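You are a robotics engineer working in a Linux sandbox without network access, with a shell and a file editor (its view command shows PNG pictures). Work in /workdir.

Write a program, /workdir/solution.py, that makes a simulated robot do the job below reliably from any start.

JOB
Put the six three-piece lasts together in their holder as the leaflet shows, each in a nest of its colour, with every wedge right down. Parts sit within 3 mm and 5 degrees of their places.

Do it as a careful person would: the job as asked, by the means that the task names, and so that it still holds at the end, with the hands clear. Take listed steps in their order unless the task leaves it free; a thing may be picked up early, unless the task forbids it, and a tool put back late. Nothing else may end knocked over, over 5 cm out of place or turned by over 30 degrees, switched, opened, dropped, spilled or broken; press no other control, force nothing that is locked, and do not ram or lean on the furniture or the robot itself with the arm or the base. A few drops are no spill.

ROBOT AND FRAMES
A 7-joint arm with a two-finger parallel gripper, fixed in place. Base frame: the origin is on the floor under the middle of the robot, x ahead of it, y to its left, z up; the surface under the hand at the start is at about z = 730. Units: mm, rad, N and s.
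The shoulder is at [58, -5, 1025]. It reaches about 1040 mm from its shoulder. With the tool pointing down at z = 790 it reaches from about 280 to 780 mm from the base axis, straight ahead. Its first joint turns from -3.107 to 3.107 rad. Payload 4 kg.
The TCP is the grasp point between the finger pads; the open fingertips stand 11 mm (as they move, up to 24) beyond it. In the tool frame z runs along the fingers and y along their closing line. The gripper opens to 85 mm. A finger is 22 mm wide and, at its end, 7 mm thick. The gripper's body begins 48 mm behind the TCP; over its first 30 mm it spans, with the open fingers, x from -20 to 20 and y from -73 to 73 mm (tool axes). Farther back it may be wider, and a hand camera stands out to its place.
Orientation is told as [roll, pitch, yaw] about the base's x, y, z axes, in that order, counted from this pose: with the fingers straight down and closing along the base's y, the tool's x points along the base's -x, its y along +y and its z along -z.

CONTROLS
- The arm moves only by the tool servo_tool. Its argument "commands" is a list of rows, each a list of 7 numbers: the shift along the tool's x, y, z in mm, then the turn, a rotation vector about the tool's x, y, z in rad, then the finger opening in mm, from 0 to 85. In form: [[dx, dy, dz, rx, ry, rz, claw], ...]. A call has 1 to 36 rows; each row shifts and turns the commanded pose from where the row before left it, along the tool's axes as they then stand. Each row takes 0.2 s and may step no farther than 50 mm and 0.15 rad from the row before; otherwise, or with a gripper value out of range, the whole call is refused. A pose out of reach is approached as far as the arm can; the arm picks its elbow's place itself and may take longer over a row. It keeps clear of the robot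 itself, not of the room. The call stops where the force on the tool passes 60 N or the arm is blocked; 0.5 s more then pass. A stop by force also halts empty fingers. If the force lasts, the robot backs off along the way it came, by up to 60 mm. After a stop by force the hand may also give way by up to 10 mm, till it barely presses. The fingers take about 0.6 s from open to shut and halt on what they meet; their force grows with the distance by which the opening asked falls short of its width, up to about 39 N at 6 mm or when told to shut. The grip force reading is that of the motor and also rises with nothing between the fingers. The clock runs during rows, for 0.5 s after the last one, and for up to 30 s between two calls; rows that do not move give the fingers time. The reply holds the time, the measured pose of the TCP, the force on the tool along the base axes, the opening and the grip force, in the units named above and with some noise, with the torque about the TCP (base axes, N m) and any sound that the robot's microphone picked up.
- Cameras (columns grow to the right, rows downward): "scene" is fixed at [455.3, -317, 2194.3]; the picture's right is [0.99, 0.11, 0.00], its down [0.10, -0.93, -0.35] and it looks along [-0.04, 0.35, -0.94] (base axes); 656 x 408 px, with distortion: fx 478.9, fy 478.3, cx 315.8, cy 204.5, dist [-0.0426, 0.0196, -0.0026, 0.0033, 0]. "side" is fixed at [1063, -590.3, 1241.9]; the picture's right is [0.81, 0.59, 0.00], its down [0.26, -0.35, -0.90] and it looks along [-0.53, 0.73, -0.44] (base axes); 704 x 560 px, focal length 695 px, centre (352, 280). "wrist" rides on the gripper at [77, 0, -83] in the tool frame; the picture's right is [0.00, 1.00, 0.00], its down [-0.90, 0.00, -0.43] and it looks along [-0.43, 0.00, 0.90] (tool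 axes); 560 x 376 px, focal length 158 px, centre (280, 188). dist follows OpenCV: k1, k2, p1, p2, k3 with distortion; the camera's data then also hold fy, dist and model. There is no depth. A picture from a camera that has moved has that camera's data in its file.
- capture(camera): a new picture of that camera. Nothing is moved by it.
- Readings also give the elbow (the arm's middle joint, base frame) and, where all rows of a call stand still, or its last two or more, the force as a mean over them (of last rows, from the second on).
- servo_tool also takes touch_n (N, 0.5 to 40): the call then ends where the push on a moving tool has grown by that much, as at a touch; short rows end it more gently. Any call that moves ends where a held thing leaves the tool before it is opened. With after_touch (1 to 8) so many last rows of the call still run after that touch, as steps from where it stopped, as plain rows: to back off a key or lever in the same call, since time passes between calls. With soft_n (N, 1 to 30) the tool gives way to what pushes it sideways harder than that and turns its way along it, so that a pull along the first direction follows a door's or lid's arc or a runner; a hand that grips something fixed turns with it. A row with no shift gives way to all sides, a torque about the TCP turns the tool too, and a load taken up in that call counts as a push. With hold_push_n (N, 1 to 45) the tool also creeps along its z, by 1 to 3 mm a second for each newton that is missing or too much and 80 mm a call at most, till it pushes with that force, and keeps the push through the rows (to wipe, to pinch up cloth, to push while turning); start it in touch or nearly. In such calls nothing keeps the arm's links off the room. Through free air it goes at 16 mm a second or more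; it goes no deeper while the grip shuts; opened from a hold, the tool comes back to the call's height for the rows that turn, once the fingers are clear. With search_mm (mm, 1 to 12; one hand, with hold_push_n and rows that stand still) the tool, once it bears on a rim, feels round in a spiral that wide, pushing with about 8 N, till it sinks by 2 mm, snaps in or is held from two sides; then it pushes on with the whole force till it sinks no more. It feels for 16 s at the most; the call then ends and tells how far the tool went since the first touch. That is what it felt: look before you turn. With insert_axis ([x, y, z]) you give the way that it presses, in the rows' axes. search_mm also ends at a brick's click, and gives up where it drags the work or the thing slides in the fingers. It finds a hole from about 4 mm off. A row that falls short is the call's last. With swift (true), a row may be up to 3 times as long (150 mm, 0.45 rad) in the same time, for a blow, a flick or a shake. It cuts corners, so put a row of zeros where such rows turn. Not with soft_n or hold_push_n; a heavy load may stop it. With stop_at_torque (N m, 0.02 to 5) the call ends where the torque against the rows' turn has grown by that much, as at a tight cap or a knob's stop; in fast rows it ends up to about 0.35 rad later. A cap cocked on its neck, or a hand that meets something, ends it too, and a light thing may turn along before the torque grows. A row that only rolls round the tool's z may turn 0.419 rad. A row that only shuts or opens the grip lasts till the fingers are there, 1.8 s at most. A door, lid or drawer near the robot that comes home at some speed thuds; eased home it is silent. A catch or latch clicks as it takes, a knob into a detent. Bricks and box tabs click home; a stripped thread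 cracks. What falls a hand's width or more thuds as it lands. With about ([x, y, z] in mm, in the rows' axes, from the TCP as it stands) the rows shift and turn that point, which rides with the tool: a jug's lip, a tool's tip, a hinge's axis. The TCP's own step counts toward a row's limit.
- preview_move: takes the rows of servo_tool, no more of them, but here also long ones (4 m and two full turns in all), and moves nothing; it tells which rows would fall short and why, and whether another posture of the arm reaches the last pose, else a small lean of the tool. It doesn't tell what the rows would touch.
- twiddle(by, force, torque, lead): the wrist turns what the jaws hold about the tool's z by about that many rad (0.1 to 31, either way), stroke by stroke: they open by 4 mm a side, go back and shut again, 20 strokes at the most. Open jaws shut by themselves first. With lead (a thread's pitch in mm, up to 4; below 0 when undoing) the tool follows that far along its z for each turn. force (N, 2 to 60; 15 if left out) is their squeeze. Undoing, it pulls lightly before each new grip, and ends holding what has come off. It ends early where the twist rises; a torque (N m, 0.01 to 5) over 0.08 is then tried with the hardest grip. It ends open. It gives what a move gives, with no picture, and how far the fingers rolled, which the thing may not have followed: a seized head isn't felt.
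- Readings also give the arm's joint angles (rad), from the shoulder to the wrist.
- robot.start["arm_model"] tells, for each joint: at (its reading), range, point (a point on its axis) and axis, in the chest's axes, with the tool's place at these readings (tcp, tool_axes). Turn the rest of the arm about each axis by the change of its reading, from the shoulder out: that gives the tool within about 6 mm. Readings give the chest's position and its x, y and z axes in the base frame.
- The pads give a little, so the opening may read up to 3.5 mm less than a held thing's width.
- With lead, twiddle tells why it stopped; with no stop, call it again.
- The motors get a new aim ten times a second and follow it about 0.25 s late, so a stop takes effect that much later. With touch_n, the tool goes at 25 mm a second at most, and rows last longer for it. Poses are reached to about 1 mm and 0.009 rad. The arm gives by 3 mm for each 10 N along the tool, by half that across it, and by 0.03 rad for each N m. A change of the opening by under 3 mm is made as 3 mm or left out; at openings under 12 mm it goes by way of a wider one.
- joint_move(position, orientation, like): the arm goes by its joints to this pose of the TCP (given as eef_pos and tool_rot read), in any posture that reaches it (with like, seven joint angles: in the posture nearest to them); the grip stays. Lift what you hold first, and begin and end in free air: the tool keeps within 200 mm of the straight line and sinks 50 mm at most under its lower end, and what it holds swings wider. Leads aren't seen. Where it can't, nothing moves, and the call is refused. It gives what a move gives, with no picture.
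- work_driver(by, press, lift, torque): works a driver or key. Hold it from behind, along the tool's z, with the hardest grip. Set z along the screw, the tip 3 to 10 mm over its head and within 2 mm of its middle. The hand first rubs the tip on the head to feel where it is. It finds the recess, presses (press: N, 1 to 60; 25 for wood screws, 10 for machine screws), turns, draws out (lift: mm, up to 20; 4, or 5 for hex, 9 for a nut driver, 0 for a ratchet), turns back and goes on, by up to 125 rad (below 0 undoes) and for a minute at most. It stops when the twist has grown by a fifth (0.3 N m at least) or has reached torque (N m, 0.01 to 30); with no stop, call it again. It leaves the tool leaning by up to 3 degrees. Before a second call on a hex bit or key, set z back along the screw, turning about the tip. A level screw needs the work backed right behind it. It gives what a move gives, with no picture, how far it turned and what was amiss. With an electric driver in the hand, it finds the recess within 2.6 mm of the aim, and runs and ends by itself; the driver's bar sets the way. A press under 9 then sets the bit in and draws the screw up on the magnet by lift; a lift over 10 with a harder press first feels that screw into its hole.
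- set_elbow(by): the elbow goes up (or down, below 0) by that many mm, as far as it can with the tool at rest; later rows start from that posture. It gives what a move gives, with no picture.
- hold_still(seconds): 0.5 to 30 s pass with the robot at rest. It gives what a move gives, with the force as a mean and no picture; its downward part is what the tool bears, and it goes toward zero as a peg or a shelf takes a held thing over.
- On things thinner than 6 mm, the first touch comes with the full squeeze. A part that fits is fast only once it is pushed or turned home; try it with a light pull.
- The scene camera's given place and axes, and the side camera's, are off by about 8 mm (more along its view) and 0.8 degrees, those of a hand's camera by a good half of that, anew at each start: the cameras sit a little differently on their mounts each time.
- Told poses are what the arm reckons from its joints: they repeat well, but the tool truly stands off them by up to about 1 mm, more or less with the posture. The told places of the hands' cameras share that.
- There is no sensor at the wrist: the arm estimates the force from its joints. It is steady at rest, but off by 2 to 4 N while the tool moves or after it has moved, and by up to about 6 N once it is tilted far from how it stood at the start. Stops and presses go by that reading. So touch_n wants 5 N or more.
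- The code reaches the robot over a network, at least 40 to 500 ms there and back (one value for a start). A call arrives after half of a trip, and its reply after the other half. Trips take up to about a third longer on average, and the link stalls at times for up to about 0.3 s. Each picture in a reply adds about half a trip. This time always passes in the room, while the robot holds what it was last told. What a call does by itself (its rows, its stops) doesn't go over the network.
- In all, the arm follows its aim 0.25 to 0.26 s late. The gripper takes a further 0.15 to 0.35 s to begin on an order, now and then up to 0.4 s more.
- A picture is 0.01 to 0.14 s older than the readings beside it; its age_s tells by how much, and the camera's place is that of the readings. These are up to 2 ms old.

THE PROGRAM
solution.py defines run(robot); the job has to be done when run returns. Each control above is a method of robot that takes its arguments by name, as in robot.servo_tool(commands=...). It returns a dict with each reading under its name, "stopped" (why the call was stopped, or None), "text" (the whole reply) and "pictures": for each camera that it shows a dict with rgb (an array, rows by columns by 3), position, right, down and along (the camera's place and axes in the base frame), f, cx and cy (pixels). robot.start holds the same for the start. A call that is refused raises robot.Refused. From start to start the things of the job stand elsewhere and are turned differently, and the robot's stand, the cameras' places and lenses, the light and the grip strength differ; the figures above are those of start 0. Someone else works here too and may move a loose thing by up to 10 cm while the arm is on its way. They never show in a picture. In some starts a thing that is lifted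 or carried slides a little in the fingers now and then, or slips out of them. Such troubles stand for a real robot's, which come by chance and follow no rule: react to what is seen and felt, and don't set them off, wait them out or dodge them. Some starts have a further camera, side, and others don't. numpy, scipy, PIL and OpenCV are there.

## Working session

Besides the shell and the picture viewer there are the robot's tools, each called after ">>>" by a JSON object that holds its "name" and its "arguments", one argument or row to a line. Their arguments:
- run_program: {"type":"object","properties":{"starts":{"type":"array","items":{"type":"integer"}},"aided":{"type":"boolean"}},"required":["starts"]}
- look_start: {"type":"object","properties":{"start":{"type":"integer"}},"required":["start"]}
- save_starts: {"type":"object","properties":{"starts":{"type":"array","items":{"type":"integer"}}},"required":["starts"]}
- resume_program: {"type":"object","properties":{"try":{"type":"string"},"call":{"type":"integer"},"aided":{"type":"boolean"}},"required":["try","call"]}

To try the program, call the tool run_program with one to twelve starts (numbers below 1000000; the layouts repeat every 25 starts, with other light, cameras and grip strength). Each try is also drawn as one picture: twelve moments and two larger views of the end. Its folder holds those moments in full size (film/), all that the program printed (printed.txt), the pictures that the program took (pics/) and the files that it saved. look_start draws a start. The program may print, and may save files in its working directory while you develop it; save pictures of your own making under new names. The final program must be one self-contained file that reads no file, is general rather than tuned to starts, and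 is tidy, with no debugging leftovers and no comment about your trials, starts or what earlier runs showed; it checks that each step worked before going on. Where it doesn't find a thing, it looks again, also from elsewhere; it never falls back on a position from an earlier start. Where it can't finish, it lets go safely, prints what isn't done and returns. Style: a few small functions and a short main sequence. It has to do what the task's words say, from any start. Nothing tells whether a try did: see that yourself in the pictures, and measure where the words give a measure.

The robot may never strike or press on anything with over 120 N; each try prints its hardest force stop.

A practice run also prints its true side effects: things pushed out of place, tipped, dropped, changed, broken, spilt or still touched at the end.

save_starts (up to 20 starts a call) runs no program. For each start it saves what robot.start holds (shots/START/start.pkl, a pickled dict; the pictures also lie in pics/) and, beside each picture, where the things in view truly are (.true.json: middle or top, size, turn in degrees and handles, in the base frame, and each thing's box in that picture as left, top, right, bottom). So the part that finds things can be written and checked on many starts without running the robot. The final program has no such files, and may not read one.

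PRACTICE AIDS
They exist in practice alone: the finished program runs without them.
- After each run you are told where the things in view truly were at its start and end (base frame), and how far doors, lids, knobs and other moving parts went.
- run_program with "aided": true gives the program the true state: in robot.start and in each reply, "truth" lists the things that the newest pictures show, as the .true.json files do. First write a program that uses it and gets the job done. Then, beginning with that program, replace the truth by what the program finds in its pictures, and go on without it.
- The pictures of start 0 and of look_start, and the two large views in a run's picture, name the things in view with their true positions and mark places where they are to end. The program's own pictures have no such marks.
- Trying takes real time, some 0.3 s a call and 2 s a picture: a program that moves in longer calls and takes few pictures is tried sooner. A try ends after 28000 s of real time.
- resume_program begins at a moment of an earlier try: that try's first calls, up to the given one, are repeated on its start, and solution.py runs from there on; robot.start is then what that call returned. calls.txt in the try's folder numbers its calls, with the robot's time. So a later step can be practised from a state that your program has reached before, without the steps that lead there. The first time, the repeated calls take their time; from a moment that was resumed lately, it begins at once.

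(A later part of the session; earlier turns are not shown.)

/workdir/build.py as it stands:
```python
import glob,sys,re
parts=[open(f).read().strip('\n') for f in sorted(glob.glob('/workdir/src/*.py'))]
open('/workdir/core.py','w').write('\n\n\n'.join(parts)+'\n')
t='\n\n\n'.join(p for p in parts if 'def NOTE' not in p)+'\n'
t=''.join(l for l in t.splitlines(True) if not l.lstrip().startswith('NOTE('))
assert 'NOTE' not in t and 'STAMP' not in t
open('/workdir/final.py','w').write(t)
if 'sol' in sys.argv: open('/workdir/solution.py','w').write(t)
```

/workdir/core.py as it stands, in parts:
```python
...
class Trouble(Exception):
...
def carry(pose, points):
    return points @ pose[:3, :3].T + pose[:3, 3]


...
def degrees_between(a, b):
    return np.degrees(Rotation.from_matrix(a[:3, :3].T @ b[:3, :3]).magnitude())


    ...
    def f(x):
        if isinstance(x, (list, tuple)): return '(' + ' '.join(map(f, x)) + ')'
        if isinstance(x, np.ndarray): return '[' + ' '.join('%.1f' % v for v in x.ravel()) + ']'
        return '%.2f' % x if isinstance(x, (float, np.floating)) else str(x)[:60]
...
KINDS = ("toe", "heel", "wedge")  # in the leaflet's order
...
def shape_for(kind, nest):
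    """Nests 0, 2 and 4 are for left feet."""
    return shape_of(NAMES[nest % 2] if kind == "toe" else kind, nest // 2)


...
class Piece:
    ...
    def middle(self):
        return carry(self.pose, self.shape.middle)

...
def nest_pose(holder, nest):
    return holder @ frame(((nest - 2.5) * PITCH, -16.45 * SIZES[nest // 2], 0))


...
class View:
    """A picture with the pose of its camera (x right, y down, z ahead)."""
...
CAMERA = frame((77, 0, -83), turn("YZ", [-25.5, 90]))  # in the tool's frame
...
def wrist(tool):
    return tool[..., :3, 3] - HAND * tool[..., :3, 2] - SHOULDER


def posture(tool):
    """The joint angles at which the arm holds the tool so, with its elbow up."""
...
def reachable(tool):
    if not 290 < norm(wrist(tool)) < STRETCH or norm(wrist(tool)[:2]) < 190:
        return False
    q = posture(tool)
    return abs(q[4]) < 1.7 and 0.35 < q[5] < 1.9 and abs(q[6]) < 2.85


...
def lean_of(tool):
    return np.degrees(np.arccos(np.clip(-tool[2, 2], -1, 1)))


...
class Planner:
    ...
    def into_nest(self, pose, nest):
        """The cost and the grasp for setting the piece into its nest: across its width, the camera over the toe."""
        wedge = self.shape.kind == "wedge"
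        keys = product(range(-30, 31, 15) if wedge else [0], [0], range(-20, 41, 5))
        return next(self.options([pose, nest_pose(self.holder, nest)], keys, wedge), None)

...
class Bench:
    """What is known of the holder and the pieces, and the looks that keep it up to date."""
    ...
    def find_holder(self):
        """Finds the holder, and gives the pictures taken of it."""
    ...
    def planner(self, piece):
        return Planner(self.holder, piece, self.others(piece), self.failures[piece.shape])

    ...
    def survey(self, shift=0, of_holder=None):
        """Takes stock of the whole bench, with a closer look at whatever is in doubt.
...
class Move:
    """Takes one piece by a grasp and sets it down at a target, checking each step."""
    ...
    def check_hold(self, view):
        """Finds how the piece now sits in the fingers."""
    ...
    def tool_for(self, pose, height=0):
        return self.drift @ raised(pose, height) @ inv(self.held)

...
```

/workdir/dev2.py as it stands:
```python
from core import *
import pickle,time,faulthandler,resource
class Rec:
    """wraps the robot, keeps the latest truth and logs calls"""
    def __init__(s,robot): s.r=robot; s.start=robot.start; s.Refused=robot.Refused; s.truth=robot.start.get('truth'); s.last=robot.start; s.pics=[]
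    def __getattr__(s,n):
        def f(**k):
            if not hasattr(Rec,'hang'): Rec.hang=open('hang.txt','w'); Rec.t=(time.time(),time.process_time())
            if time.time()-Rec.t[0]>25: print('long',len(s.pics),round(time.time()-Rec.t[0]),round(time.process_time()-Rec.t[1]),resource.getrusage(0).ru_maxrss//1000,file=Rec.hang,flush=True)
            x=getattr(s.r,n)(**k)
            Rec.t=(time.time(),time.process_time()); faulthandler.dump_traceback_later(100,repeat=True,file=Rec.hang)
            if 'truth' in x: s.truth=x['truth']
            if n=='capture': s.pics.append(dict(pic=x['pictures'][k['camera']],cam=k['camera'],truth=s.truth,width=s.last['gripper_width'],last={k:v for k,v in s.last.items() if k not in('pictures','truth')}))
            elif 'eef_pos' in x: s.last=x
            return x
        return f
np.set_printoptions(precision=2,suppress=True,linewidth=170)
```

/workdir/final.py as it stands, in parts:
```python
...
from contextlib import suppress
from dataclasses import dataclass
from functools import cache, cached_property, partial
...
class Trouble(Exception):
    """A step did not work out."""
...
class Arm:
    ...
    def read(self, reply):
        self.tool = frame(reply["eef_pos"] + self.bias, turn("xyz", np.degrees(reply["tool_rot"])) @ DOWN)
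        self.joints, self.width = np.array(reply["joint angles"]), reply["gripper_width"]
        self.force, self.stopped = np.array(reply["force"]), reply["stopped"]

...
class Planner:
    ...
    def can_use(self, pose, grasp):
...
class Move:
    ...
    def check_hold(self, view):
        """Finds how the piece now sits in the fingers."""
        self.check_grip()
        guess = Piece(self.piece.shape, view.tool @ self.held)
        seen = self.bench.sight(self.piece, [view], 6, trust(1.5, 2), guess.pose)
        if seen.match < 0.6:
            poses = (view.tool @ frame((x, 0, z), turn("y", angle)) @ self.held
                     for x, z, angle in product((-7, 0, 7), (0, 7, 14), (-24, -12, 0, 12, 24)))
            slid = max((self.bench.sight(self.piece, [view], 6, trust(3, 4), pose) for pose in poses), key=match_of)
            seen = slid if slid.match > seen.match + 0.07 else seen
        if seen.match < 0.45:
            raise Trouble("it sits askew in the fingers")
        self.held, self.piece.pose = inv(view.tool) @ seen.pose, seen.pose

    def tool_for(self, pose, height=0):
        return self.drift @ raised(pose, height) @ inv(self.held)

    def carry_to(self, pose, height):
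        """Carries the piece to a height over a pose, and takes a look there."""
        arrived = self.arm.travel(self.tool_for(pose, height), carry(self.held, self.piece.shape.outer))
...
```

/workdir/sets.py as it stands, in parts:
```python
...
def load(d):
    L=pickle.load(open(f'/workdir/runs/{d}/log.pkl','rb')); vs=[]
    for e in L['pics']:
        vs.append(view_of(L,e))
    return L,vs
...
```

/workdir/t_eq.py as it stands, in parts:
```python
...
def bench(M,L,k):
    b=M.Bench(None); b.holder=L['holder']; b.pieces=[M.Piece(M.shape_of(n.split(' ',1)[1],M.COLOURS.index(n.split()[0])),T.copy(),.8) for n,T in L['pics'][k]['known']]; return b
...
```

View /workdir/v/a.png

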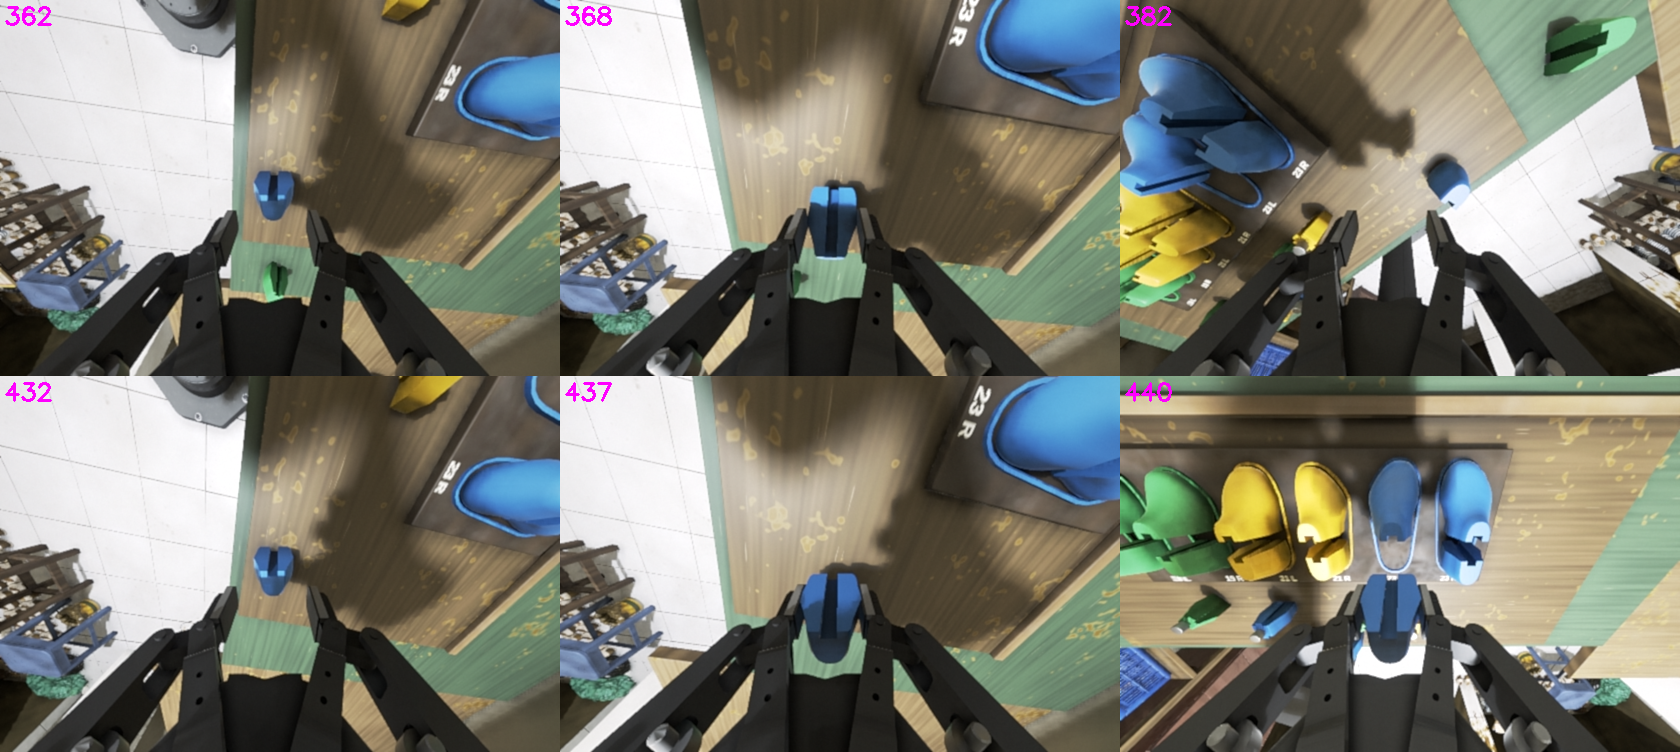

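```bash
cd /workdir && cat > t_blk.py <<'E'
from sets import *
import json,sys,core
core.NOTE=lambda *a:None
def pic(d,n):
    j=json.load(open(f'/workdir/runs/{d}/pics/{n:03d}_wrist.json')); j['rgb']=cv2.imread(f'/workdir/runs/{d}/pics/{n:03d}_wrist.png')[...,::-1]; return j
d='046_start336'
ns=sorted(int(f.split('/')[-1].split('_')[0]) for f in glob.glob(f'/workdir/runs/{d}/pics/*wrist.json'))
class A:
    mount=np.eye(4); k=0
    def travel(s,t): pass
    def look(s,n=None,claw=85):
        s.k+=1; v=View(pic(d,n or ns[s.k]),s.mount); v.tool,v.claw=v.told@inv(CAMERA),claw; return v
b=Bench(A()); b.survey(of_holder=b.find_holder())
p=min(b.pieces,key=lambda p:norm(p.middle[:2]-[628,-60])); print(p.shape.name,p.middle)
b.pieces=[p]+[Piece(shape_for(k,n),nest_pose(b.holder,n)) for k,n in product(KINDS[:2],range(6)) if (k,n) not in(('heel',4),('heel',0))]
g=b.planner(p).into_nest(p.pose,4)[1]; m=Move(b,p,g,nest_pose(b.holder,4),4); m.held=inv(g.tool); b.arm.width=g.width
m.check_hold(b.arm.look(368,g.width))
T=m.tool_for(m.target); print('turned in the fingers',degrees_between(m.held,inv(g.tool)),'moved',carry(m.held,p.shape.middle)-carry(inv(g.tool),p.shape.middle))
for name,T in (('nest',m.tool_for(m.target)),('over nest',m.tool_for(m.target,88)),('origin',m.tool_for(m.origin))):
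    print(name,'lean',round(lean_of(T)),'wrist',round(norm(wrist(T))),'reachable',reachable(T),posture(T))
E
OMP_NUM_THREADS=1 python3 t_blk.py; grep -h " slid " runs/0[2-4]*/notes.txt | awk '{print $NF, $3}' | sort -n | tail -25 | tr '\n' ';'
```

```text
blue heel [629.84 -57.82 765.21]
turned in the fingers 39.16665456270801 moved [-4.96 -0.27 27.74]
nest lean 39 wrist 806 reachable False [0.5  1.55 0.   0.   0.23 2.24 0.41]
over nest lean 39 wrist 813 reachable False [0.5  1.44 0.   0.   0.25 2.35 0.45]
origin lean 39 wrist 396 reachable False [0.21 0.79 0.   2.04 1.88 0.53 0.54]
5.90 0.70;6.11 0.77;6.34 0.64;7.75 0.66;8.11 0.80;8.16 0.47;8.34 0.84;8.41 0.49;8.52 0.68;8.77 0.51;9.06 0.76;10.74 0.56;10.76 0.71;11.64 0.42;12.05 0.68;12.53 0.46;13.19 0.71;13.77 0.72;14.10 0.39;16.32 0.59;16.54 0.59;17.56 0.64;20.49 0.66;33.90 0.43;36.91 0.83;
```

```bash
cd /workdir && cp final.py final_046.py && rm -rf src_046 && cp -r src src_046 && python3 - <<'E'
def sub(f,a,b):
    t=open(f).read(); assert t.count(a)==1,(f,a,t.count(a)); open(f,'w').write(t.replace(a,b))
sub('src/70_hands.py','''        """Finds how the piece now sits in the fingers."""''','''        """Finds how the piece now sits in the fingers, and checks that it can be set down so."""''')
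sub('src/70_hands.py','''        self.held, self.piece.pose = inv(view.tool) @ seen.pose, seen.pose

''','''        self.held, self.piece.pose = inv(view.tool) @ seen.pose, seen.pose
        grasp = replace(self.grasp, tool=inv(self.held))
        turned = degrees_between(grasp.tool, self.grasp.tool) > 12
        if turned and not self.bench.planner(self.piece).can_use(self.target, grasp):
            raise Trouble("it has turned too far in the fingers")

''')
sub('src/00_head.py','from dataclasses import dataclass','from dataclasses import dataclass, replace')
E
python3 build.py sol && diff final_046.py solution.py; sed -i 's/^m.check_hold(b.arm.look(368,g.width))/for n in (437,368):\n    m.held=inv(g.tool)\n    try: m.check_hold(b.arm.look(n,g.width)); print(n,"fine")\n    except Trouble as e: print(n,e)/' t_blk.py && OMP_NUM_THREADS=1 python3 t_blk.py; md5sum solution.py
```

```text
8c8
< from dataclasses import dataclass
---
> from dataclasses import dataclass, replace
1371c1371
<         """Finds how the piece now sits in the fingers."""
---
>         """Finds how the piece now sits in the fingers, and checks that it can be set down so."""
1382a1383,1386
>         grasp = replace(self.grasp, tool=inv(self.held))
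>         turned = degrees_between(grasp.tool, self.grasp.tool) > 12
>         if turned and not self.bench.planner(self.piece).can_use(self.target, grasp):
>             raise Trouble("it has turned too far in the fingers")
blue heel [629.84 -57.82 765.21]
437 fine
368 it has turned too far in the fingers
turned in the fingers 39.16665456270801 moved [-4.96 -0.27 27.74]
nest lean 39 wrist 806 reachable False [0.5  1.55 0.   0.   0.23 2.24 0.41]
over nest lean 39 wrist 813 reachable False [0.5  1.44 0.   0.   0.25 2.35 0.45]
origin lean 39 wrist 396 reachable False [0.21 0.79 0.   2.04 1.88 0.53 0.54]
5bc2ebf1e2aee309d5d8c78645f73377  solution.py
```

>>> {"name": "run_program", "arguments": {
  "starts": [337,338,339,340,341,342,343]
}}

```text
start 337: the program ran to its end; ended at 920 s after 528 calls; force stops 0; side effects: none; picture: runs/047_start337/film.png
truly, at the start (base frame, mm): left last toe middle [295.0, 504.0, 765.0], turned -21.0 degrees; last heel middle [880.0, -77.0, 765.0], turned 103.0 degrees; last wedge middle [566.0, 113.0, 772.0], turned -45.0 degrees; right last toe middle [866.0, 75.0, 765.0], turned -47.0 degrees; last heel middle [212.0, 411.0, 765.0], turned -160.0 degrees; last wedge middle [402.0, 300.0, 772.0], turned 45.0 degrees; left last toe middle [955.0, -20.0, 767.0], turned 156.0 degrees; last heel middle [295.0, 229.0, 767.0], turned 16.0 degrees; last wedge middle [433.0, 115.0, 774.0], turned 116.0 degrees; right last toe middle [128.0, 502.0, 758.0], turned 144.0 degrees; last heel middle [564.0, 2.0, 767.0], turned -93.0 degrees; last wedge middle [646.0, 60.0, 774.0], turned 117.0 degrees; left last toe middle [906.0, -176.0, 760.0], turned -133.0 degrees; last heel middle [339.0, 578.0, 769.0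], turned 134.0 degrees; last wedge middle [495.0, 92.0, 776.0], turned -41.0 degrees; right last toe middle [352.0, 438.0, 769.0], turned 125.0 degrees
truly, at the end (base frame, mm): left last toe middle [492.0, 438.0, 781.0], turned -46.0 degrees; last heel middle [445.0, 391.0, 781.0], turned -45.0 degrees; last wedge middle [463.0, 410.0, 788.0], turned -45.0 degrees; right last toe middle [549.0, 381.0, 781.0], turned -46.0 degrees; last heel middle [502.0, 332.0, 781.0], turned -45.0 degrees; last wedge middle [521.0, 351.0, 788.0], turned 135.0 degrees; left last toe middle [611.0, 322.0, 783.0], turned -44.0 degrees; last heel middle [560.0, 270.0, 783.0], turned -43.0 degrees; last wedge middle [639.0, 232.0, 790.0], turned 137.0 degrees; right last toe middle [669.0, 264.0, 783.0], turned -44.0 degrees; last heel middle [619.0, 211.0, 783.0], turned -46.0 degrees; last wedge middle [580.0, 291.0, 790.0], turned 137.0 degrees; left last toe middle [730.0, 206.0, 785.0], turned -45.0 degrees; last heel middle [675.0, 152.0, 785.0], turned -47.0 degrees; last wedge middle [697.0, 173.0, 792.0], turned -47.0 degrees; right last toe middle [787.0, 149.0, 785.0], turned -45.0 degrees
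All six lasts are in their nests.

start 338: the program ran to its end; ended at 1046 s after 597 calls; force stops 0; side effects: none; picture: runs/047_start338/film.png
truly, at the start (base frame, mm): left last toe middle [310.0, 648.0, 765.0], turned -177.0 degrees; last heel middle [785.0, -101.0, 765.0], turned 173.0 degrees; last wedge middle [530.0, 148.0, 772.0], turned -45.0 degrees; right last toe middle [882.0, -135.0, 756.0], turned -117.0 degrees; last heel middle [177.0, 572.0, 756.0], turned 78.0 degrees; last wedge middle [337.0, 292.0, 772.0], turned -167.0 degrees; left last toe middle [871.0, -10.0, 767.0], turned -30.0 degrees; last heel middle [256.0, 267.0, 767.0], turned -22.0 degrees; last wedge middle [403.0, 184.0, 774.0], turned -50.0 degrees; right last toe middle [134.0, 451.0, 767.0], turned -180.0 degrees; last heel middle [715.0, -184.0, 767.0], turned 48.0 degrees; last wedge middle [583.0, 95.0, 774.0], turned -48.0 degrees; left last toe middle [744.0, 21.0, 769.0], turned -46.0 degrees; last heel middle [171.0, 360.0, 769.0], turned -37.0 degrees; last wedge middle [474.0, 114.0, 776.0], turned -69.0 degrees; right last toe middle [396.0, 567.0, 769.0], turned -42.0 degrees
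truly, at the end (base frame, mm): left last toe middle [457.0, 473.0, 781.0], turned -46.0 degrees; last heel middle [409.0, 428.0, 781.0], turned -46.0 degrees; last wedge middle [428.0, 446.0, 788.0], turned -46.0 degrees; right last toe middle [514.0, 416.0, 781.0], turned -45.0 degrees; last heel middle [468.0, 368.0, 781.0], turned -45.0 degrees; last wedge middle [486.0, 387.0, 788.0], turned 135.0 degrees; left last toe middle [576.0, 357.0, 783.0], turned -44.0 degrees; last heel middle [583.0, 248.0, 783.0], turned -45.0 degrees; last wedge middle [545.0, 327.0, 790.0], turned -45.0 degrees; right last toe middle [633.0, 300.0, 783.0], turned -45.0 degrees; last heel middle [525.0, 307.0, 783.0], turned -45.0 degrees; last wedge middle [603.0, 269.0, 790.0], turned -45.0 degrees; left last toe middle [694.0, 240.0, 785.0], turned -47.0 degrees; last heel middle [638.0, 188.0, 785.0], turned -46.0 degrees; last wedge middle [660.0, 210.0, 792.0], turned -47.0 degrees; right last toe middle [752.0, 183.0, 785.0], turned -45.0 degrees
All six lasts are in their nests.

start 339: the program ran to its end; ended at 988 s after 560 calls; force stops 0; side effects: none; picture: runs/047_start339/film.png
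truly, at the start (base frame, mm): left last toe middle [715.0, 309.0, 765.0], turned -87.0 degrees; last heel middle [687.0, -606.0, 756.0], turned -44.0 degrees; last wedge middle [495.0, -194.0, 772.0], turned 179.0 degrees; right last toe middle [715.0, -409.0, 765.0], turned -92.0 degrees; last heel middle [586.0, 326.0, 765.0], turned -85.0 degrees; last wedge middle [553.0, 72.0, 772.0], turned -156.0 degrees; left last toe middle [558.0, -419.0, 767.0], turned -163.0 degrees; last heel middle [423.0, 41.0, 767.0], turned -124.0 degrees; last wedge middle [465.0, -55.0, 774.0], turned -95.0 degrees; right last toe middle [538.0, 225.0, 767.0], turned 6.0 degrees; last heel middle [496.0, -325.0, 767.0], turned -88.0 degrees; last wedge middle [510.0, -266.0, 774.0], turned -129.0 degrees; left last toe middle [580.0, -610.0, 760.0], turned 76.0 degrees; last heel middle [498.0, 320.0, 769.0], turned -68.0 degrees; last wedge middle [433.0, -164.0, 776.0], turned 70.0 degrees; right last toe middle [652.0, 218.0, 769.0], turned 77.0 degrees
truly, at the end (base frame, mm): left last toe middle [707.0, 112.0, 781.0], turned -91.0 degrees; last heel middle [640.0, 113.0, 781.0], turned -90.0 degrees; last wedge middle [668.0, 29.0, 788.0], turned -90.0 degrees; right last toe middle [708.0, 30.0, 781.0], turned -89.0 degrees; last heel middle [641.0, 29.0, 781.0], turned -90.0 degrees; last wedge middle [666.0, 113.0, 788.0], turned -90.0 degrees; left last toe middle [710.0, -54.0, 783.0], turned -90.0 degrees; last heel middle [638.0, -137.0, 783.0], turned -89.0 degrees; last wedge middle [666.0, -136.0, 790.0], turned -89.0 degrees; right last toe middle [709.0, -135.0, 783.0], turned -89.0 degrees; last heel middle [638.0, -54.0, 783.0], turned -89.0 degrees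; last wedge middle [666.0, -53.0, 790.0], turned -90.0 degrees; left last toe middle [712.0, -220.0, 785.0], turned -90.0 degrees; last heel middle [633.0, -220.0, 785.0], turned -90.0 degrees; last wedge middle [665.0, -303.0, 792.0], turned 89.0 degrees; right last toe middle [711.0, -302.0, 785.0], turned -91.0 degrees
All six lasts are in their nests.

start 340: the program ran to its end; ended at 983 s after 623 calls; force stops 0; side effects: none; picture: runs/047_start340/film.png
truly, at the start (base frame, mm): left last toe middle [249.0, 628.0, 756.0], turned 25.0 degrees; last heel middle [871.0, -176.0, 756.0], turned -165.0 degrees; last wedge middle [571.0, 132.0, 772.0], turned -15.0 degrees; right last toe middle [866.0, 75.0, 765.0], turned -47.0 degrees; last heel middle [315.0, 559.0, 765.0], turned 54.0 degrees; last wedge middle [429.0, 273.0, 772.0], turned -155.0 degrees; left last toe middle [964.0, -39.0, 763.0], turned 105.0 degrees; last heel middle [319.0, 280.0, 767.0], turned 7.0 degrees; last wedge middle [438.0, 148.0, 774.0], turned -50.0 degrees; right last toe middle [330.0, 444.0, 767.0], turned -53.0 degrees; last heel middle [661.0, 15.0, 767.0], turned -90.0 degrees; last wedge middle [633.0, 80.0, 774.0], turned 128.0 degrees; left last toe middle [703.0, -83.0, 769.0], turned 21.0 degrees; last heel middle [263.0, 374.0, 769.0], turned -30.0 degrees; last wedge middle [467.0, 86.0, 776.0], turned -26.0 degrees; right last toe middle [417.0, 571.0, 769.0], turned -147.0 degrees
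truly, at the end (base frame, mm): left last toe middle [492.0, 439.0, 781.0], turned -47.0 degrees; last heel middle [443.0, 391.0, 781.0], turned -43.0 degrees; last wedge middle [462.0, 411.0, 788.0], turned -47.0 degrees; right last toe middle [549.0, 381.0, 781.0], turned -45.0 degrees; last heel middle [503.0, 332.0, 781.0], turned -45.0 degrees; last wedge middle [522.0, 351.0, 788.0], turned 135.0 degrees; left last toe middle [611.0, 322.0, 783.0], turned -45.0 degrees; last heel middle [618.0, 214.0, 783.0], turned -45.0 degrees; last wedge middle [580.0, 292.0, 790.0], turned -45.0 degrees; right last toe middle [668.0, 265.0, 783.0], turned -46.0 degrees; last heel middle [561.0, 272.0, 783.0], turned -45.0 degrees; last wedge middle [638.0, 234.0, 790.0], turned 135.0 degrees; left last toe middle [730.0, 206.0, 785.0], turned -46.0 degrees; last heel middle [733.0, 92.0, 785.0], turned -46.0 degrees; last wedge middle [755.0, 114.0, 792.0], turned -45.0 degrees; right last toe middle [787.0, 147.0, 785.0], turned -45.0 degrees
The green left toe was not moved as planned: it is not seen where it was set down.
All six lasts are in their nests.

start 341: the program ran to its end; ended at 1042 s after 555 calls; force stops 0; side effects: none; picture: runs/047_start341/film.png
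truly, at the start (base frame, mm): left last toe middle [295.0, 542.0, 761.0], turned 54.0 degrees; last heel middle [974.0, -20.0, 765.0], turned 170.0 degrees; last wedge middle [612.0, 85.0, 772.0], turned -159.0 degrees; right last toe middle [820.0, -48.0, 765.0], turned 44.0 degrees; last heel middle [299.0, 372.0, 765.0], turned -6.0 degrees; last wedge middle [442.0, 237.0, 772.0], turned -46.0 degrees; left last toe middle [953.0, -127.0, 763.0], turned -78.0 degrees; last heel middle [345.0, 176.0, 767.0], turned -111.0 degrees; last wedge middle [479.0, 92.0, 774.0], turned 111.0 degrees; right last toe middle [380.0, 410.0, 767.0], turned -40.0 degrees; last heel middle [724.0, -57.0, 767.0], turned 18.0 degrees; last wedge middle [629.0, -16.0, 774.0], turned 129.0 degrees; left last toe middle [877.0, -247.0, 760.0], turned -120.0 degrees; last heel middle [226.0, 431.0, 769.0], turned -28.0 degrees; last wedge middle [530.0, 56.0, 776.0], turned -41.0 degrees; right last toe middle [467.0, 497.0, 769.0], turned -42.0 degrees
truly, at the end (base frame, mm): left last toe middle [528.0, 402.0, 781.0], turned -45.0 degrees; last heel middle [480.0, 355.0, 781.0], turned -46.0 degrees; last wedge middle [499.0, 374.0, 788.0], turned -46.0 degrees; right last toe middle [585.0, 345.0, 781.0], turned -46.0 degrees; last heel middle [536.0, 296.0, 781.0], turned -44.0 degrees; last wedge middle [556.0, 316.0, 788.0], turned -46.0 degrees; left last toe middle [647.0, 286.0, 783.0], turned -44.0 degrees; last heel middle [596.0, 235.0, 783.0], turned -45.0 degrees; last wedge middle [674.0, 198.0, 790.0], turned 135.0 degrees; right last toe middle [704.0, 229.0, 783.0], turned -45.0 degrees; last heel middle [654.0, 178.0, 783.0], turned -46.0 degrees; last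 wedge middle [616.0, 256.0, 790.0], turned 135.0 degrees; left last toe middle [765.0, 171.0, 785.0], turned -46.0 degrees; last heel middle [769.0, 56.0, 785.0], turned -45.0 degrees; last wedge middle [732.0, 139.0, 792.0], turned -44.0 degrees; right last toe middle [822.0, 112.0, 785.0], turned -44.0 degrees
The blue right toe was not moved as planned: it has turned too far in the fingers.
The green heel was not moved as planned: it is not seen where it was set down.
All six lasts are in their nests.

start 342: the program ran to its end; ended at 829 s after 500 calls; force stops 0; side effects: none; picture: runs/047_start342/film.png
truly, at the start (base frame, mm): left last toe middle [323.0, 548.0, 765.0], turned -42.0 degrees; last heel middle [752.0, -168.0, 765.0], turned 37.0 degrees; last wedge middle [549.0, 68.0, 772.0], turned -154.0 degrees; right last toe middle [848.0, 10.0, 765.0], turned -15.0 degrees; last heel middle [176.0, 539.0, 756.0], turned -95.0 degrees; last wedge middle [347.0, 247.0, 772.0], turned 133.0 degrees; left last toe middle [926.0, -77.0, 764.0], turned 22.0 degrees; last heel middle [284.0, 303.0, 767.0], turned -90.0 degrees; last wedge middle [414.0, 110.0, 774.0], turned 176.0 degrees; right last toe middle [232.0, 631.0, 758.0], turned -63.0 degrees; last heel middle [555.0, -56.0, 767.0], turned -115.0 degrees; last wedge middle [583.0, 25.0, 774.0], turned -48.0 degrees; left last toe middle [744.0, -49.0, 769.0], turned -46.0 degrees; last heel middle [178.0, 382.0, 769.0], turned -28.0 degrees; last wedge middle [460.0, 56.0, 776.0], turned -41.0 degrees; right last toe middle [396.0, 497.0, 769.0], turned -42.0 degrees
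truly, at the end (base frame, mm): left last toe middle [457.0, 403.0, 781.0], turned -46.0 degrees; last heel middle [409.0, 354.0, 781.0], turned -44.0 degrees; last wedge middle [487.0, 316.0, 788.0], turned -45.0 degrees; right last toe middle [515.0, 345.0, 781.0], turned -45.0 degrees; last heel middle [468.0, 297.0, 781.0], turned -45.0 degrees; last wedge middle [428.0, 374.0, 788.0], turned 136.0 degrees; left last toe middle [576.0, 286.0, 783.0], turned -44.0 degrees; last heel middle [584.0, 178.0, 783.0], turned -45.0 degrees; last wedge middle [545.0, 256.0, 790.0], turned 136.0 degrees; right last toe middle [634.0, 229.0, 783.0], turned -45.0 degrees; last heel middle [525.0, 236.0, 783.0], turned -44.0 degrees; last wedge middle [604.0, 198.0, 790.0], turned -45.0 degrees; left last toe middle [695.0, 171.0, 785.0], turned -45.0 degrees; last heel middle [698.0, 57.0, 785.0], turned -44.0 degrees; last wedge middle [660.0, 138.0, 792.0], turned -45.0 degrees; right last toe middle [751.0, 114.0, 785.0], turned -45.0 degrees
All six lasts are in their nests.

start 343: the program ran to its end; ended at 1166 s after 636 calls; force stops 0; side effects: none; picture: runs/047_start343/film.png
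truly, at the start (base frame, mm): left last toe middle [331.0, 662.0, 765.0], turned -172.0 degrees; last heel middle [829.0, -101.0, 756.0], turned -63.0 degrees; last wedge middle [601.0, 219.0, 772.0], turned -45.0 degrees; right last toe middle [882.0, 164.0, 765.0], turned 165.0 degrees; last heel middle [194.0, 579.0, 759.0], turned -171.0 degrees; last wedge middle [403.0, 412.0, 772.0], turned 158.0 degrees; left last toe middle [978.0, 12.0, 758.0], turned -111.0 degrees; last heel middle [340.0, 382.0, 767.0], turned 165.0 degrees; last wedge middle [452.0, 252.0, 774.0], turned -18.0 degrees; right last toe middle [221.0, 445.0, 767.0], turned -158.0 degrees; last heel middle [722.0, 109.0, 767.0], turned 137.0 degrees; last wedge middle [651.0, 122.0, 774.0], turned -23.0 degrees; left last toe middle [807.0, 58.0, 769.0], turned 19.0 degrees; last heel middle [318.0, 457.0, 769.0], turned 142.0 degrees; last wedge middle [530.0, 198.0, 776.0], turned -41.0 degrees; right last toe middle [383.0, 537.0, 769.0], turned -53.0 degrees
truly, at the end (base frame, mm): left last toe middle [527.0, 544.0, 781.0], turned -46.0 degrees; last heel middle [538.0, 439.0, 781.0], turned -45.0 degrees; last wedge middle [498.0, 516.0, 788.0], turned -45.0 degrees; right last toe middle [585.0, 486.0, 781.0], turned -44.0 degrees; last heel middle [479.0, 497.0, 781.0], turned -45.0 degrees; last wedge middle [557.0, 458.0, 788.0], turned 135.0 degrees; left last toe middle [647.0, 428.0, 783.0], turned -44.0 degrees; last heel middle [652.0, 319.0, 783.0], turned -44.0 degrees; last wedge middle [672.0, 340.0, 790.0], turned -45.0 degrees; right last toe middle [703.0, 371.0, 783.0], turned -45.0 degrees; last heel middle [595.0, 378.0, 783.0], turned -46.0 degrees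; last wedge middle [615.0, 398.0, 790.0], turned -46.0 degrees; left last toe middle [765.0, 311.0, 785.0], turned -45.0 degrees; last heel middle [770.0, 198.0, 785.0], turned -46.0 degrees; last wedge middle [792.0, 220.0, 792.0], turned -45.0 degrees; right last toe middle [823.0, 253.0, 785.0], turned -45.0 degrees
The blue wedge was not moved as planned: the grip missed.
All six lasts are in their nests.
```

>>> {"name": "run_program", "arguments": {
  "starts": [344,345,346,347,348,349]
}}

```text
start 344: the program ran to its end; ended at 1059 s after 650 calls; force stops 0; side effects: none; picture: runs/048_start344/film.png
truly, at the start (base frame, mm): left last toe middle [172.0, 383.0, 765.0], turned 80.0 degrees; last heel middle [834.0, -180.0, 765.0], turned 70.0 degrees; last wedge middle [601.0, 78.0, 772.0], turned -45.0 degrees; right last toe middle [901.0, 39.0, 765.0], turned -47.0 degrees; last heel middle [346.0, 630.0, 756.0], turned 20.0 degrees; last wedge middle [410.0, 213.0, 772.0], turned -172.0 degrees; left last toe middle [935.0, -104.0, 767.0], turned 149.0 degrees; last heel middle [292.0, 266.0, 767.0], turned 142.0 degrees; last wedge middle [448.0, 92.0, 774.0], turned -71.0 degrees; right last toe middle [316.0, 410.0, 767.0], turned -2.0 degrees; last heel middle [688.0, -116.0, 767.0], turned -4.0 degrees; last wedge middle [687.0, 15.0, 774.0], turned -179.0 degrees; left last toe middle [815.0, -49.0, 769.0], turned -46.0 degrees; last heel middle [207.0, 529.0, 760.0], turned -10.0 degrees; last wedge middle [522.0, 34.0, 776.0], turned -142.0 degrees; right last toe middle [467.0, 497.0, 769.0], turned -42.0 degrees
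truly, at the end (base frame, mm): left last toe middle [527.0, 403.0, 781.0], turned -47.0 degrees; last heel middle [478.0, 355.0, 781.0], turned -47.0 degrees; last wedge middle [558.0, 316.0, 788.0], turned -45.0 degrees; right last toe middle [585.0, 345.0, 781.0], turned -45.0 degrees; last heel middle [539.0, 297.0, 781.0], turned -44.0 degrees; last wedge middle [497.0, 374.0, 788.0], turned 136.0 degrees; left last toe middle [646.0, 287.0, 783.0], turned -45.0 degrees; last heel middle [595.0, 236.0, 783.0], turned -44.0 degrees; last wedge middle [615.0, 257.0, 790.0], turned -45.0 degrees; right last toe middle [704.0, 229.0, 783.0], turned -45.0 degrees; last heel middle [653.0, 177.0, 783.0], turned -45.0 degrees; last wedge middle [674.0, 198.0, 790.0], turned 134.0 degrees; left last toe middle [765.0, 170.0, 785.0], turned -45.0 degrees; last heel middle [768.0, 57.0, 785.0], turned -44.0 degrees; last wedge middle [789.0, 79.0, 792.0], turned -45.0 degrees; right last toe middle [821.0, 113.0, 785.0], turned -44.0 degrees
The yellow left toe was not moved as planned: it slipped.
The blue right toe was not moved as planned: it has turned too far in the fingers.
All six lasts are in their nests.

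start 345: the program ran to its end; ended at 879 s after 536 calls; force stops 0; side effects: none; picture: runs/048_start345/film.png
truly, at the start (base frame, mm): left last toe middle [194.0, 646.0, 756.0], turned 104.0 degrees; last heel middle [909.0, 29.0, 765.0], turned 68.0 degrees; last wedge middle [520.0, 109.0, 772.0], turned -48.0 degrees; right last toe middle [795.0, 75.0, 765.0], turned -47.0 degrees; last heel middle [189.0, 530.0, 765.0], turned -8.0 degrees; last wedge middle [336.0, 272.0, 772.0], turned -46.0 degrees; left last toe middle [908.0, -106.0, 758.0], turned -179.0 degrees; last heel middle [252.0, 276.0, 767.0], turned 108.0 degrees; last wedge middle [368.0, 148.0, 774.0], turned -50.0 degrees; right last toe middle [274.0, 445.0, 767.0], turned -40.0 degrees; last heel middle [580.0, -65.0, 767.0], turned 117.0 degrees; last wedge middle [585.0, 34.0, 774.0], turned -67.0 degrees; left last toe middle [755.0, -31.0, 769.0], turned 69.0 degrees; last heel middle [197.0, 319.0, 769.0], turned -20.0 degrees; last wedge middle [390.0, 70.0, 776.0], turned -138.0 degrees; right last toe middle [310.0, 558.0, 769.0], turned 63.0 degrees
truly, at the end (base frame, mm): left last toe middle [421.0, 437.0, 781.0], turned -45.0 degrees; last heel middle [373.0, 391.0, 781.0], turned -45.0 degrees; last wedge middle [392.0, 409.0, 788.0], turned -45.0 degrees; right last toe middle [479.0, 380.0, 781.0], turned -45.0 degrees; last heel middle [431.0, 331.0, 781.0], turned -45.0 degrees; last wedge middle [451.0, 351.0, 788.0], turned -45.0 degrees; left last toe middle [540.0, 322.0, 783.0], turned -45.0 degrees; last heel middle [489.0, 271.0, 783.0], turned -44.0 degrees; last wedge middle [568.0, 232.0, 790.0], turned -45.0 degrees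; right last toe middle [598.0, 264.0, 783.0], turned -45.0 degrees; last heel middle [548.0, 212.0, 783.0], turned -45.0 degrees; last wedge middle [509.0, 292.0, 790.0], turned -44.0 degrees; left last toe middle [659.0, 205.0, 785.0], turned -45.0 degrees; last heel middle [604.0, 151.0, 785.0], turned -44.0 degrees; last wedge middle [685.0, 115.0, 792.0], turned -45.0 degrees; right last toe middle [717.0, 147.0, 785.0], turned -45.0 degrees
All six lasts are in their nests.

start 346: the program ran to its end; ended at 1099 s after 585 calls; force stops 0; side effects: none; picture: runs/048_start346/film.png
truly, at the start (base frame, mm): left last toe middle [340.0, 679.0, 765.0], turned 121.0 degrees; last heel middle [956.0, 61.0, 756.0], turned 126.0 degrees; last wedge middle [530.0, 219.0, 772.0], turned -45.0 degrees; right last toe middle [831.0, -24.0, 762.0], turned 174.0 degrees; last heel middle [69.0, 579.0, 756.0], turned 98.0 degrees; last wedge middle [353.0, 349.0, 772.0], turned 81.0 degrees; left last toe middle [820.0, 116.0, 767.0], turned 129.0 degrees; last heel middle [280.0, 324.0, 767.0], turned -43.0 degrees; last wedge middle [403.0, 254.0, 774.0], turned -50.0 degrees; right last toe middle [309.0, 551.0, 767.0], turned -40.0 degrees; last heel middle [554.0, 107.0, 767.0], turned 136.0 degrees; last wedge middle [583.0, 166.0, 774.0], turned -48.0 degrees; left last toe middle [731.0, 58.0, 769.0], turned 38.0 degrees; last heel middle [207.0, 539.0, 769.0], turned -140.0 degrees; last wedge middle [460.0, 198.0, 776.0], turned -41.0 degrees; right last toe middle [241.0, 635.0, 769.0], turned -155.0 degrees
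truly, at the end (base frame, mm): left last toe middle [457.0, 544.0, 781.0], turned -45.0 degrees; last heel middle [409.0, 497.0, 781.0], turned -45.0 degrees; last wedge middle [486.0, 456.0, 788.0], turned -44.0 degrees; right last toe middle [514.0, 486.0, 781.0], turned -44.0 degrees; last heel middle [468.0, 436.0, 781.0], turned -44.0 degrees; last wedge middle [428.0, 515.0, 788.0], turned 135.0 degrees; left last toe middle [576.0, 428.0, 783.0], turned -44.0 degrees; last heel middle [581.0, 318.0, 783.0], turned -45.0 degrees; last wedge middle [545.0, 397.0, 790.0], turned -45.0 degrees; right last toe middle [633.0, 371.0, 783.0], turned -46.0 degrees; last heel middle [525.0, 377.0, 783.0], turned -45.0 degrees; last wedge middle [601.0, 339.0, 790.0], turned -45.0 degrees; left last toe middle [694.0, 312.0, 785.0], turned -45.0 degrees; last heel middle [698.0, 199.0, 785.0], turned -46.0 degrees; last wedge middle [720.0, 220.0, 792.0], turned -46.0 degrees; right last toe middle [752.0, 254.0, 785.0], turned -45.0 degrees
All six lasts are in their nests.

start 347: the program ran to its end; ended at 786 s after 528 calls; force stops 0; side effects: none; picture: runs/048_start347/film.png
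truly, at the start (base frame, mm): left last toe middle [147.0, 689.0, 756.0], turned 36.0 degrees; last heel middle [652.0, 33.0, 765.0], turned 32.0 degrees; last wedge middle [520.0, 160.0, 772.0], turned 150.0 degrees; right last toe middle [732.0, 78.0, 765.0], turned -132.0 degrees; last heel middle [195.0, 442.0, 765.0], turned -167.0 degrees; last wedge middle [371.0, 378.0, 772.0], turned -46.0 degrees; left last toe middle [870.0, 77.0, 767.0], turned 175.0 degrees; last heel middle [317.0, 349.0, 767.0], turned -22.0 degrees; last wedge middle [403.0, 254.0, 774.0], turned -50.0 degrees; right last toe middle [251.0, 501.0, 767.0], turned 20.0 degrees; last heel middle [616.0, 86.0, 767.0], turned -43.0 degrees; last wedge middle [613.0, 162.0, 774.0], turned -124.0 degrees; left last toe middle [798.0, -131.0, 760.0], turned 108.0 degrees; last heel middle [108.0, 503.0, 769.0], turned -164.0 degrees; last wedge middle [460.0, 198.0, 776.0], turned -41.0 degrees; right last toe middle [396.0, 638.0, 769.0], turned -42.0 degrees
truly, at the end (base frame, mm): left last toe middle [457.0, 544.0, 781.0], turned -45.0 degrees; last heel middle [469.0, 438.0, 781.0], turned -44.0 degrees; last wedge middle [428.0, 516.0, 788.0], turned 135.0 degrees; right last toe middle [515.0, 486.0, 781.0], turned -44.0 degrees; last heel middle [409.0, 497.0, 781.0], turned -45.0 degrees; last wedge middle [487.0, 457.0, 788.0], turned -44.0 degrees; left last toe middle [576.0, 428.0, 783.0], turned -44.0 degrees; last heel middle [524.0, 377.0, 783.0], turned -45.0 degrees; last wedge middle [544.0, 397.0, 790.0], turned -45.0 degrees; right last toe middle [633.0, 371.0, 783.0], turned -44.0 degrees; last heel middle [583.0, 319.0, 783.0], turned -44.0 degrees; last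 wedge middle [603.0, 340.0, 790.0], turned -44.0 degrees; left last toe middle [695.0, 311.0, 785.0], turned -45.0 degrees; last heel middle [640.0, 256.0, 785.0], turned -43.0 degrees; last wedge middle [720.0, 220.0, 792.0], turned -45.0 degrees; right last toe middle [752.0, 255.0, 785.0], turned -44.0 degrees
All six lasts are in their nests.

start 348: the program ran to its end; ended at 880 s after 594 calls; force stops 0; side effects: none; picture: runs/048_start348/film.png
truly, at the start (base frame, mm): left last toe middle [292.0, 680.0, 760.0], turned -55.0 degrees; last heel middle [733.0, -112.0, 765.0], turned 91.0 degrees; last wedge middle [555.0, 152.0, 772.0], turned 6.0 degrees; right last toe middle [917.0, -79.0, 756.0], turned 70.0 degrees; last heel middle [121.0, 551.0, 756.0], turned -113.0 degrees; last wedge middle [372.0, 339.0, 772.0], turned 116.0 degrees; left last toe middle [982.0, -7.0, 758.0], turned -66.0 degrees; last heel middle [258.0, 293.0, 767.0], turned -71.0 degrees; last wedge middle [403.0, 184.0, 774.0], turned -50.0 degrees; right last toe middle [251.0, 435.0, 767.0], turned -1.0 degrees; last heel middle [498.0, 74.0, 767.0], turned -9.0 degrees; last wedge middle [590.0, 21.0, 774.0], turned -34.0 degrees; left last toe middle [826.0, 10.0, 769.0], turned 18.0 degrees; last heel middle [79.0, 509.0, 751.0], turned 33.0 degrees; last wedge middle [460.0, 127.0, 776.0], turned -41.0 degrees; right last toe middle [329.0, 513.0, 769.0], turned -50.0 degrees
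truly, at the end (base frame, mm): left last toe middle [457.0, 473.0, 781.0], turned -45.0 degrees; last heel middle [468.0, 368.0, 781.0], turned -45.0 degrees; last wedge middle [487.0, 386.0, 788.0], turned -45.0 degrees; right last toe middle [515.0, 416.0, 781.0], turned -44.0 degrees; last heel middle [410.0, 426.0, 781.0], turned -45.0 degrees; last wedge middle [429.0, 445.0, 788.0], turned 135.0 degrees; left last toe middle [576.0, 357.0, 783.0], turned -44.0 degrees; last heel middle [583.0, 248.0, 783.0], turned -45.0 degrees; last wedge middle [603.0, 269.0, 790.0], turned -45.0 degrees; right last toe middle [633.0, 300.0, 783.0], turned -45.0 degrees; last heel middle [525.0, 307.0, 783.0], turned -44.0 degrees; last wedge middle [545.0, 327.0, 790.0], turned -44.0 degrees; left last toe middle [695.0, 241.0, 785.0], turned -46.0 degrees; last heel middle [640.0, 187.0, 785.0], turned -45.0 degrees; last wedge middle [661.0, 209.0, 792.0], turned -45.0 degrees; right last toe middle [752.0, 183.0, 785.0], turned -44.0 degrees
All six lasts are in their nests.

start 349: the program ran to its end; ended at 1019 s after 530 calls; force stops 0; side effects: none; picture: runs/048_start349/film.png
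truly, at the start (base frame, mm): left last toe middle [261.0, 599.0, 765.0], turned -94.0 degrees; last heel middle [997.0, 3.0, 756.0], turned 39.0 degrees; last wedge middle [551.0, 134.0, 772.0], turned -71.0 degrees; right last toe middle [834.0, -31.0, 765.0], turned -69.0 degrees; last heel middle [204.0, 669.0, 756.0], turned -7.0 degrees; last wedge middle [371.0, 308.0, 772.0], turned -46.0 degrees; left last toe middle [846.0, 126.0, 767.0], turned 157.0 degrees; last heel middle [264.0, 259.0, 767.0], turned -25.0 degrees; last wedge middle [403.0, 184.0, 774.0], turned -50.0 degrees; right last toe middle [281.0, 444.0, 767.0], turned 117.0 degrees; last heel middle [575.0, -47.0, 767.0], turned 138.0 degrees; last wedge middle [583.0, 73.0, 774.0], turned -134.0 degrees; left last toe middle [744.0, 21.0, 769.0], turned -46.0 degrees; last heel middle [137.0, 423.0, 769.0], turned -109.0 degrees; last wedge middle [442.0, 90.0, 776.0], turned 67.0 degrees; right last toe middle [396.0, 567.0, 769.0], turned -42.0 degrees
truly, at the end (base frame, mm): left last toe middle [457.0, 473.0, 781.0], turned -45.0 degrees; last heel middle [409.0, 427.0, 781.0], turned -45.0 degrees; last wedge middle [487.0, 386.0, 788.0], turned -45.0 degrees; right last toe middle [515.0, 416.0, 781.0], turned -44.0 degrees; last heel middle [468.0, 368.0, 781.0], turned -45.0 degrees; last wedge middle [428.0, 445.0, 788.0], turned -45.0 degrees; left last toe middle [576.0, 357.0, 783.0], turned -45.0 degrees; last heel middle [584.0, 248.0, 783.0], turned -45.0 degrees; last wedge middle [604.0, 268.0, 790.0], turned -45.0 degrees; right last toe middle [634.0, 300.0, 783.0], turned -44.0 degrees; last heel middle [524.0, 305.0, 783.0], turned -44.0 degrees; last wedge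 middle [544.0, 326.0, 790.0], turned -45.0 degrees; left last toe middle [694.0, 241.0, 785.0], turned -45.0 degrees; last heel middle [698.0, 128.0, 785.0], turned -44.0 degrees; last wedge middle [661.0, 209.0, 792.0], turned 135.0 degrees; right last toe middle [751.0, 183.0, 785.0], turned -45.0 degrees
All six lasts are in their nests.
```

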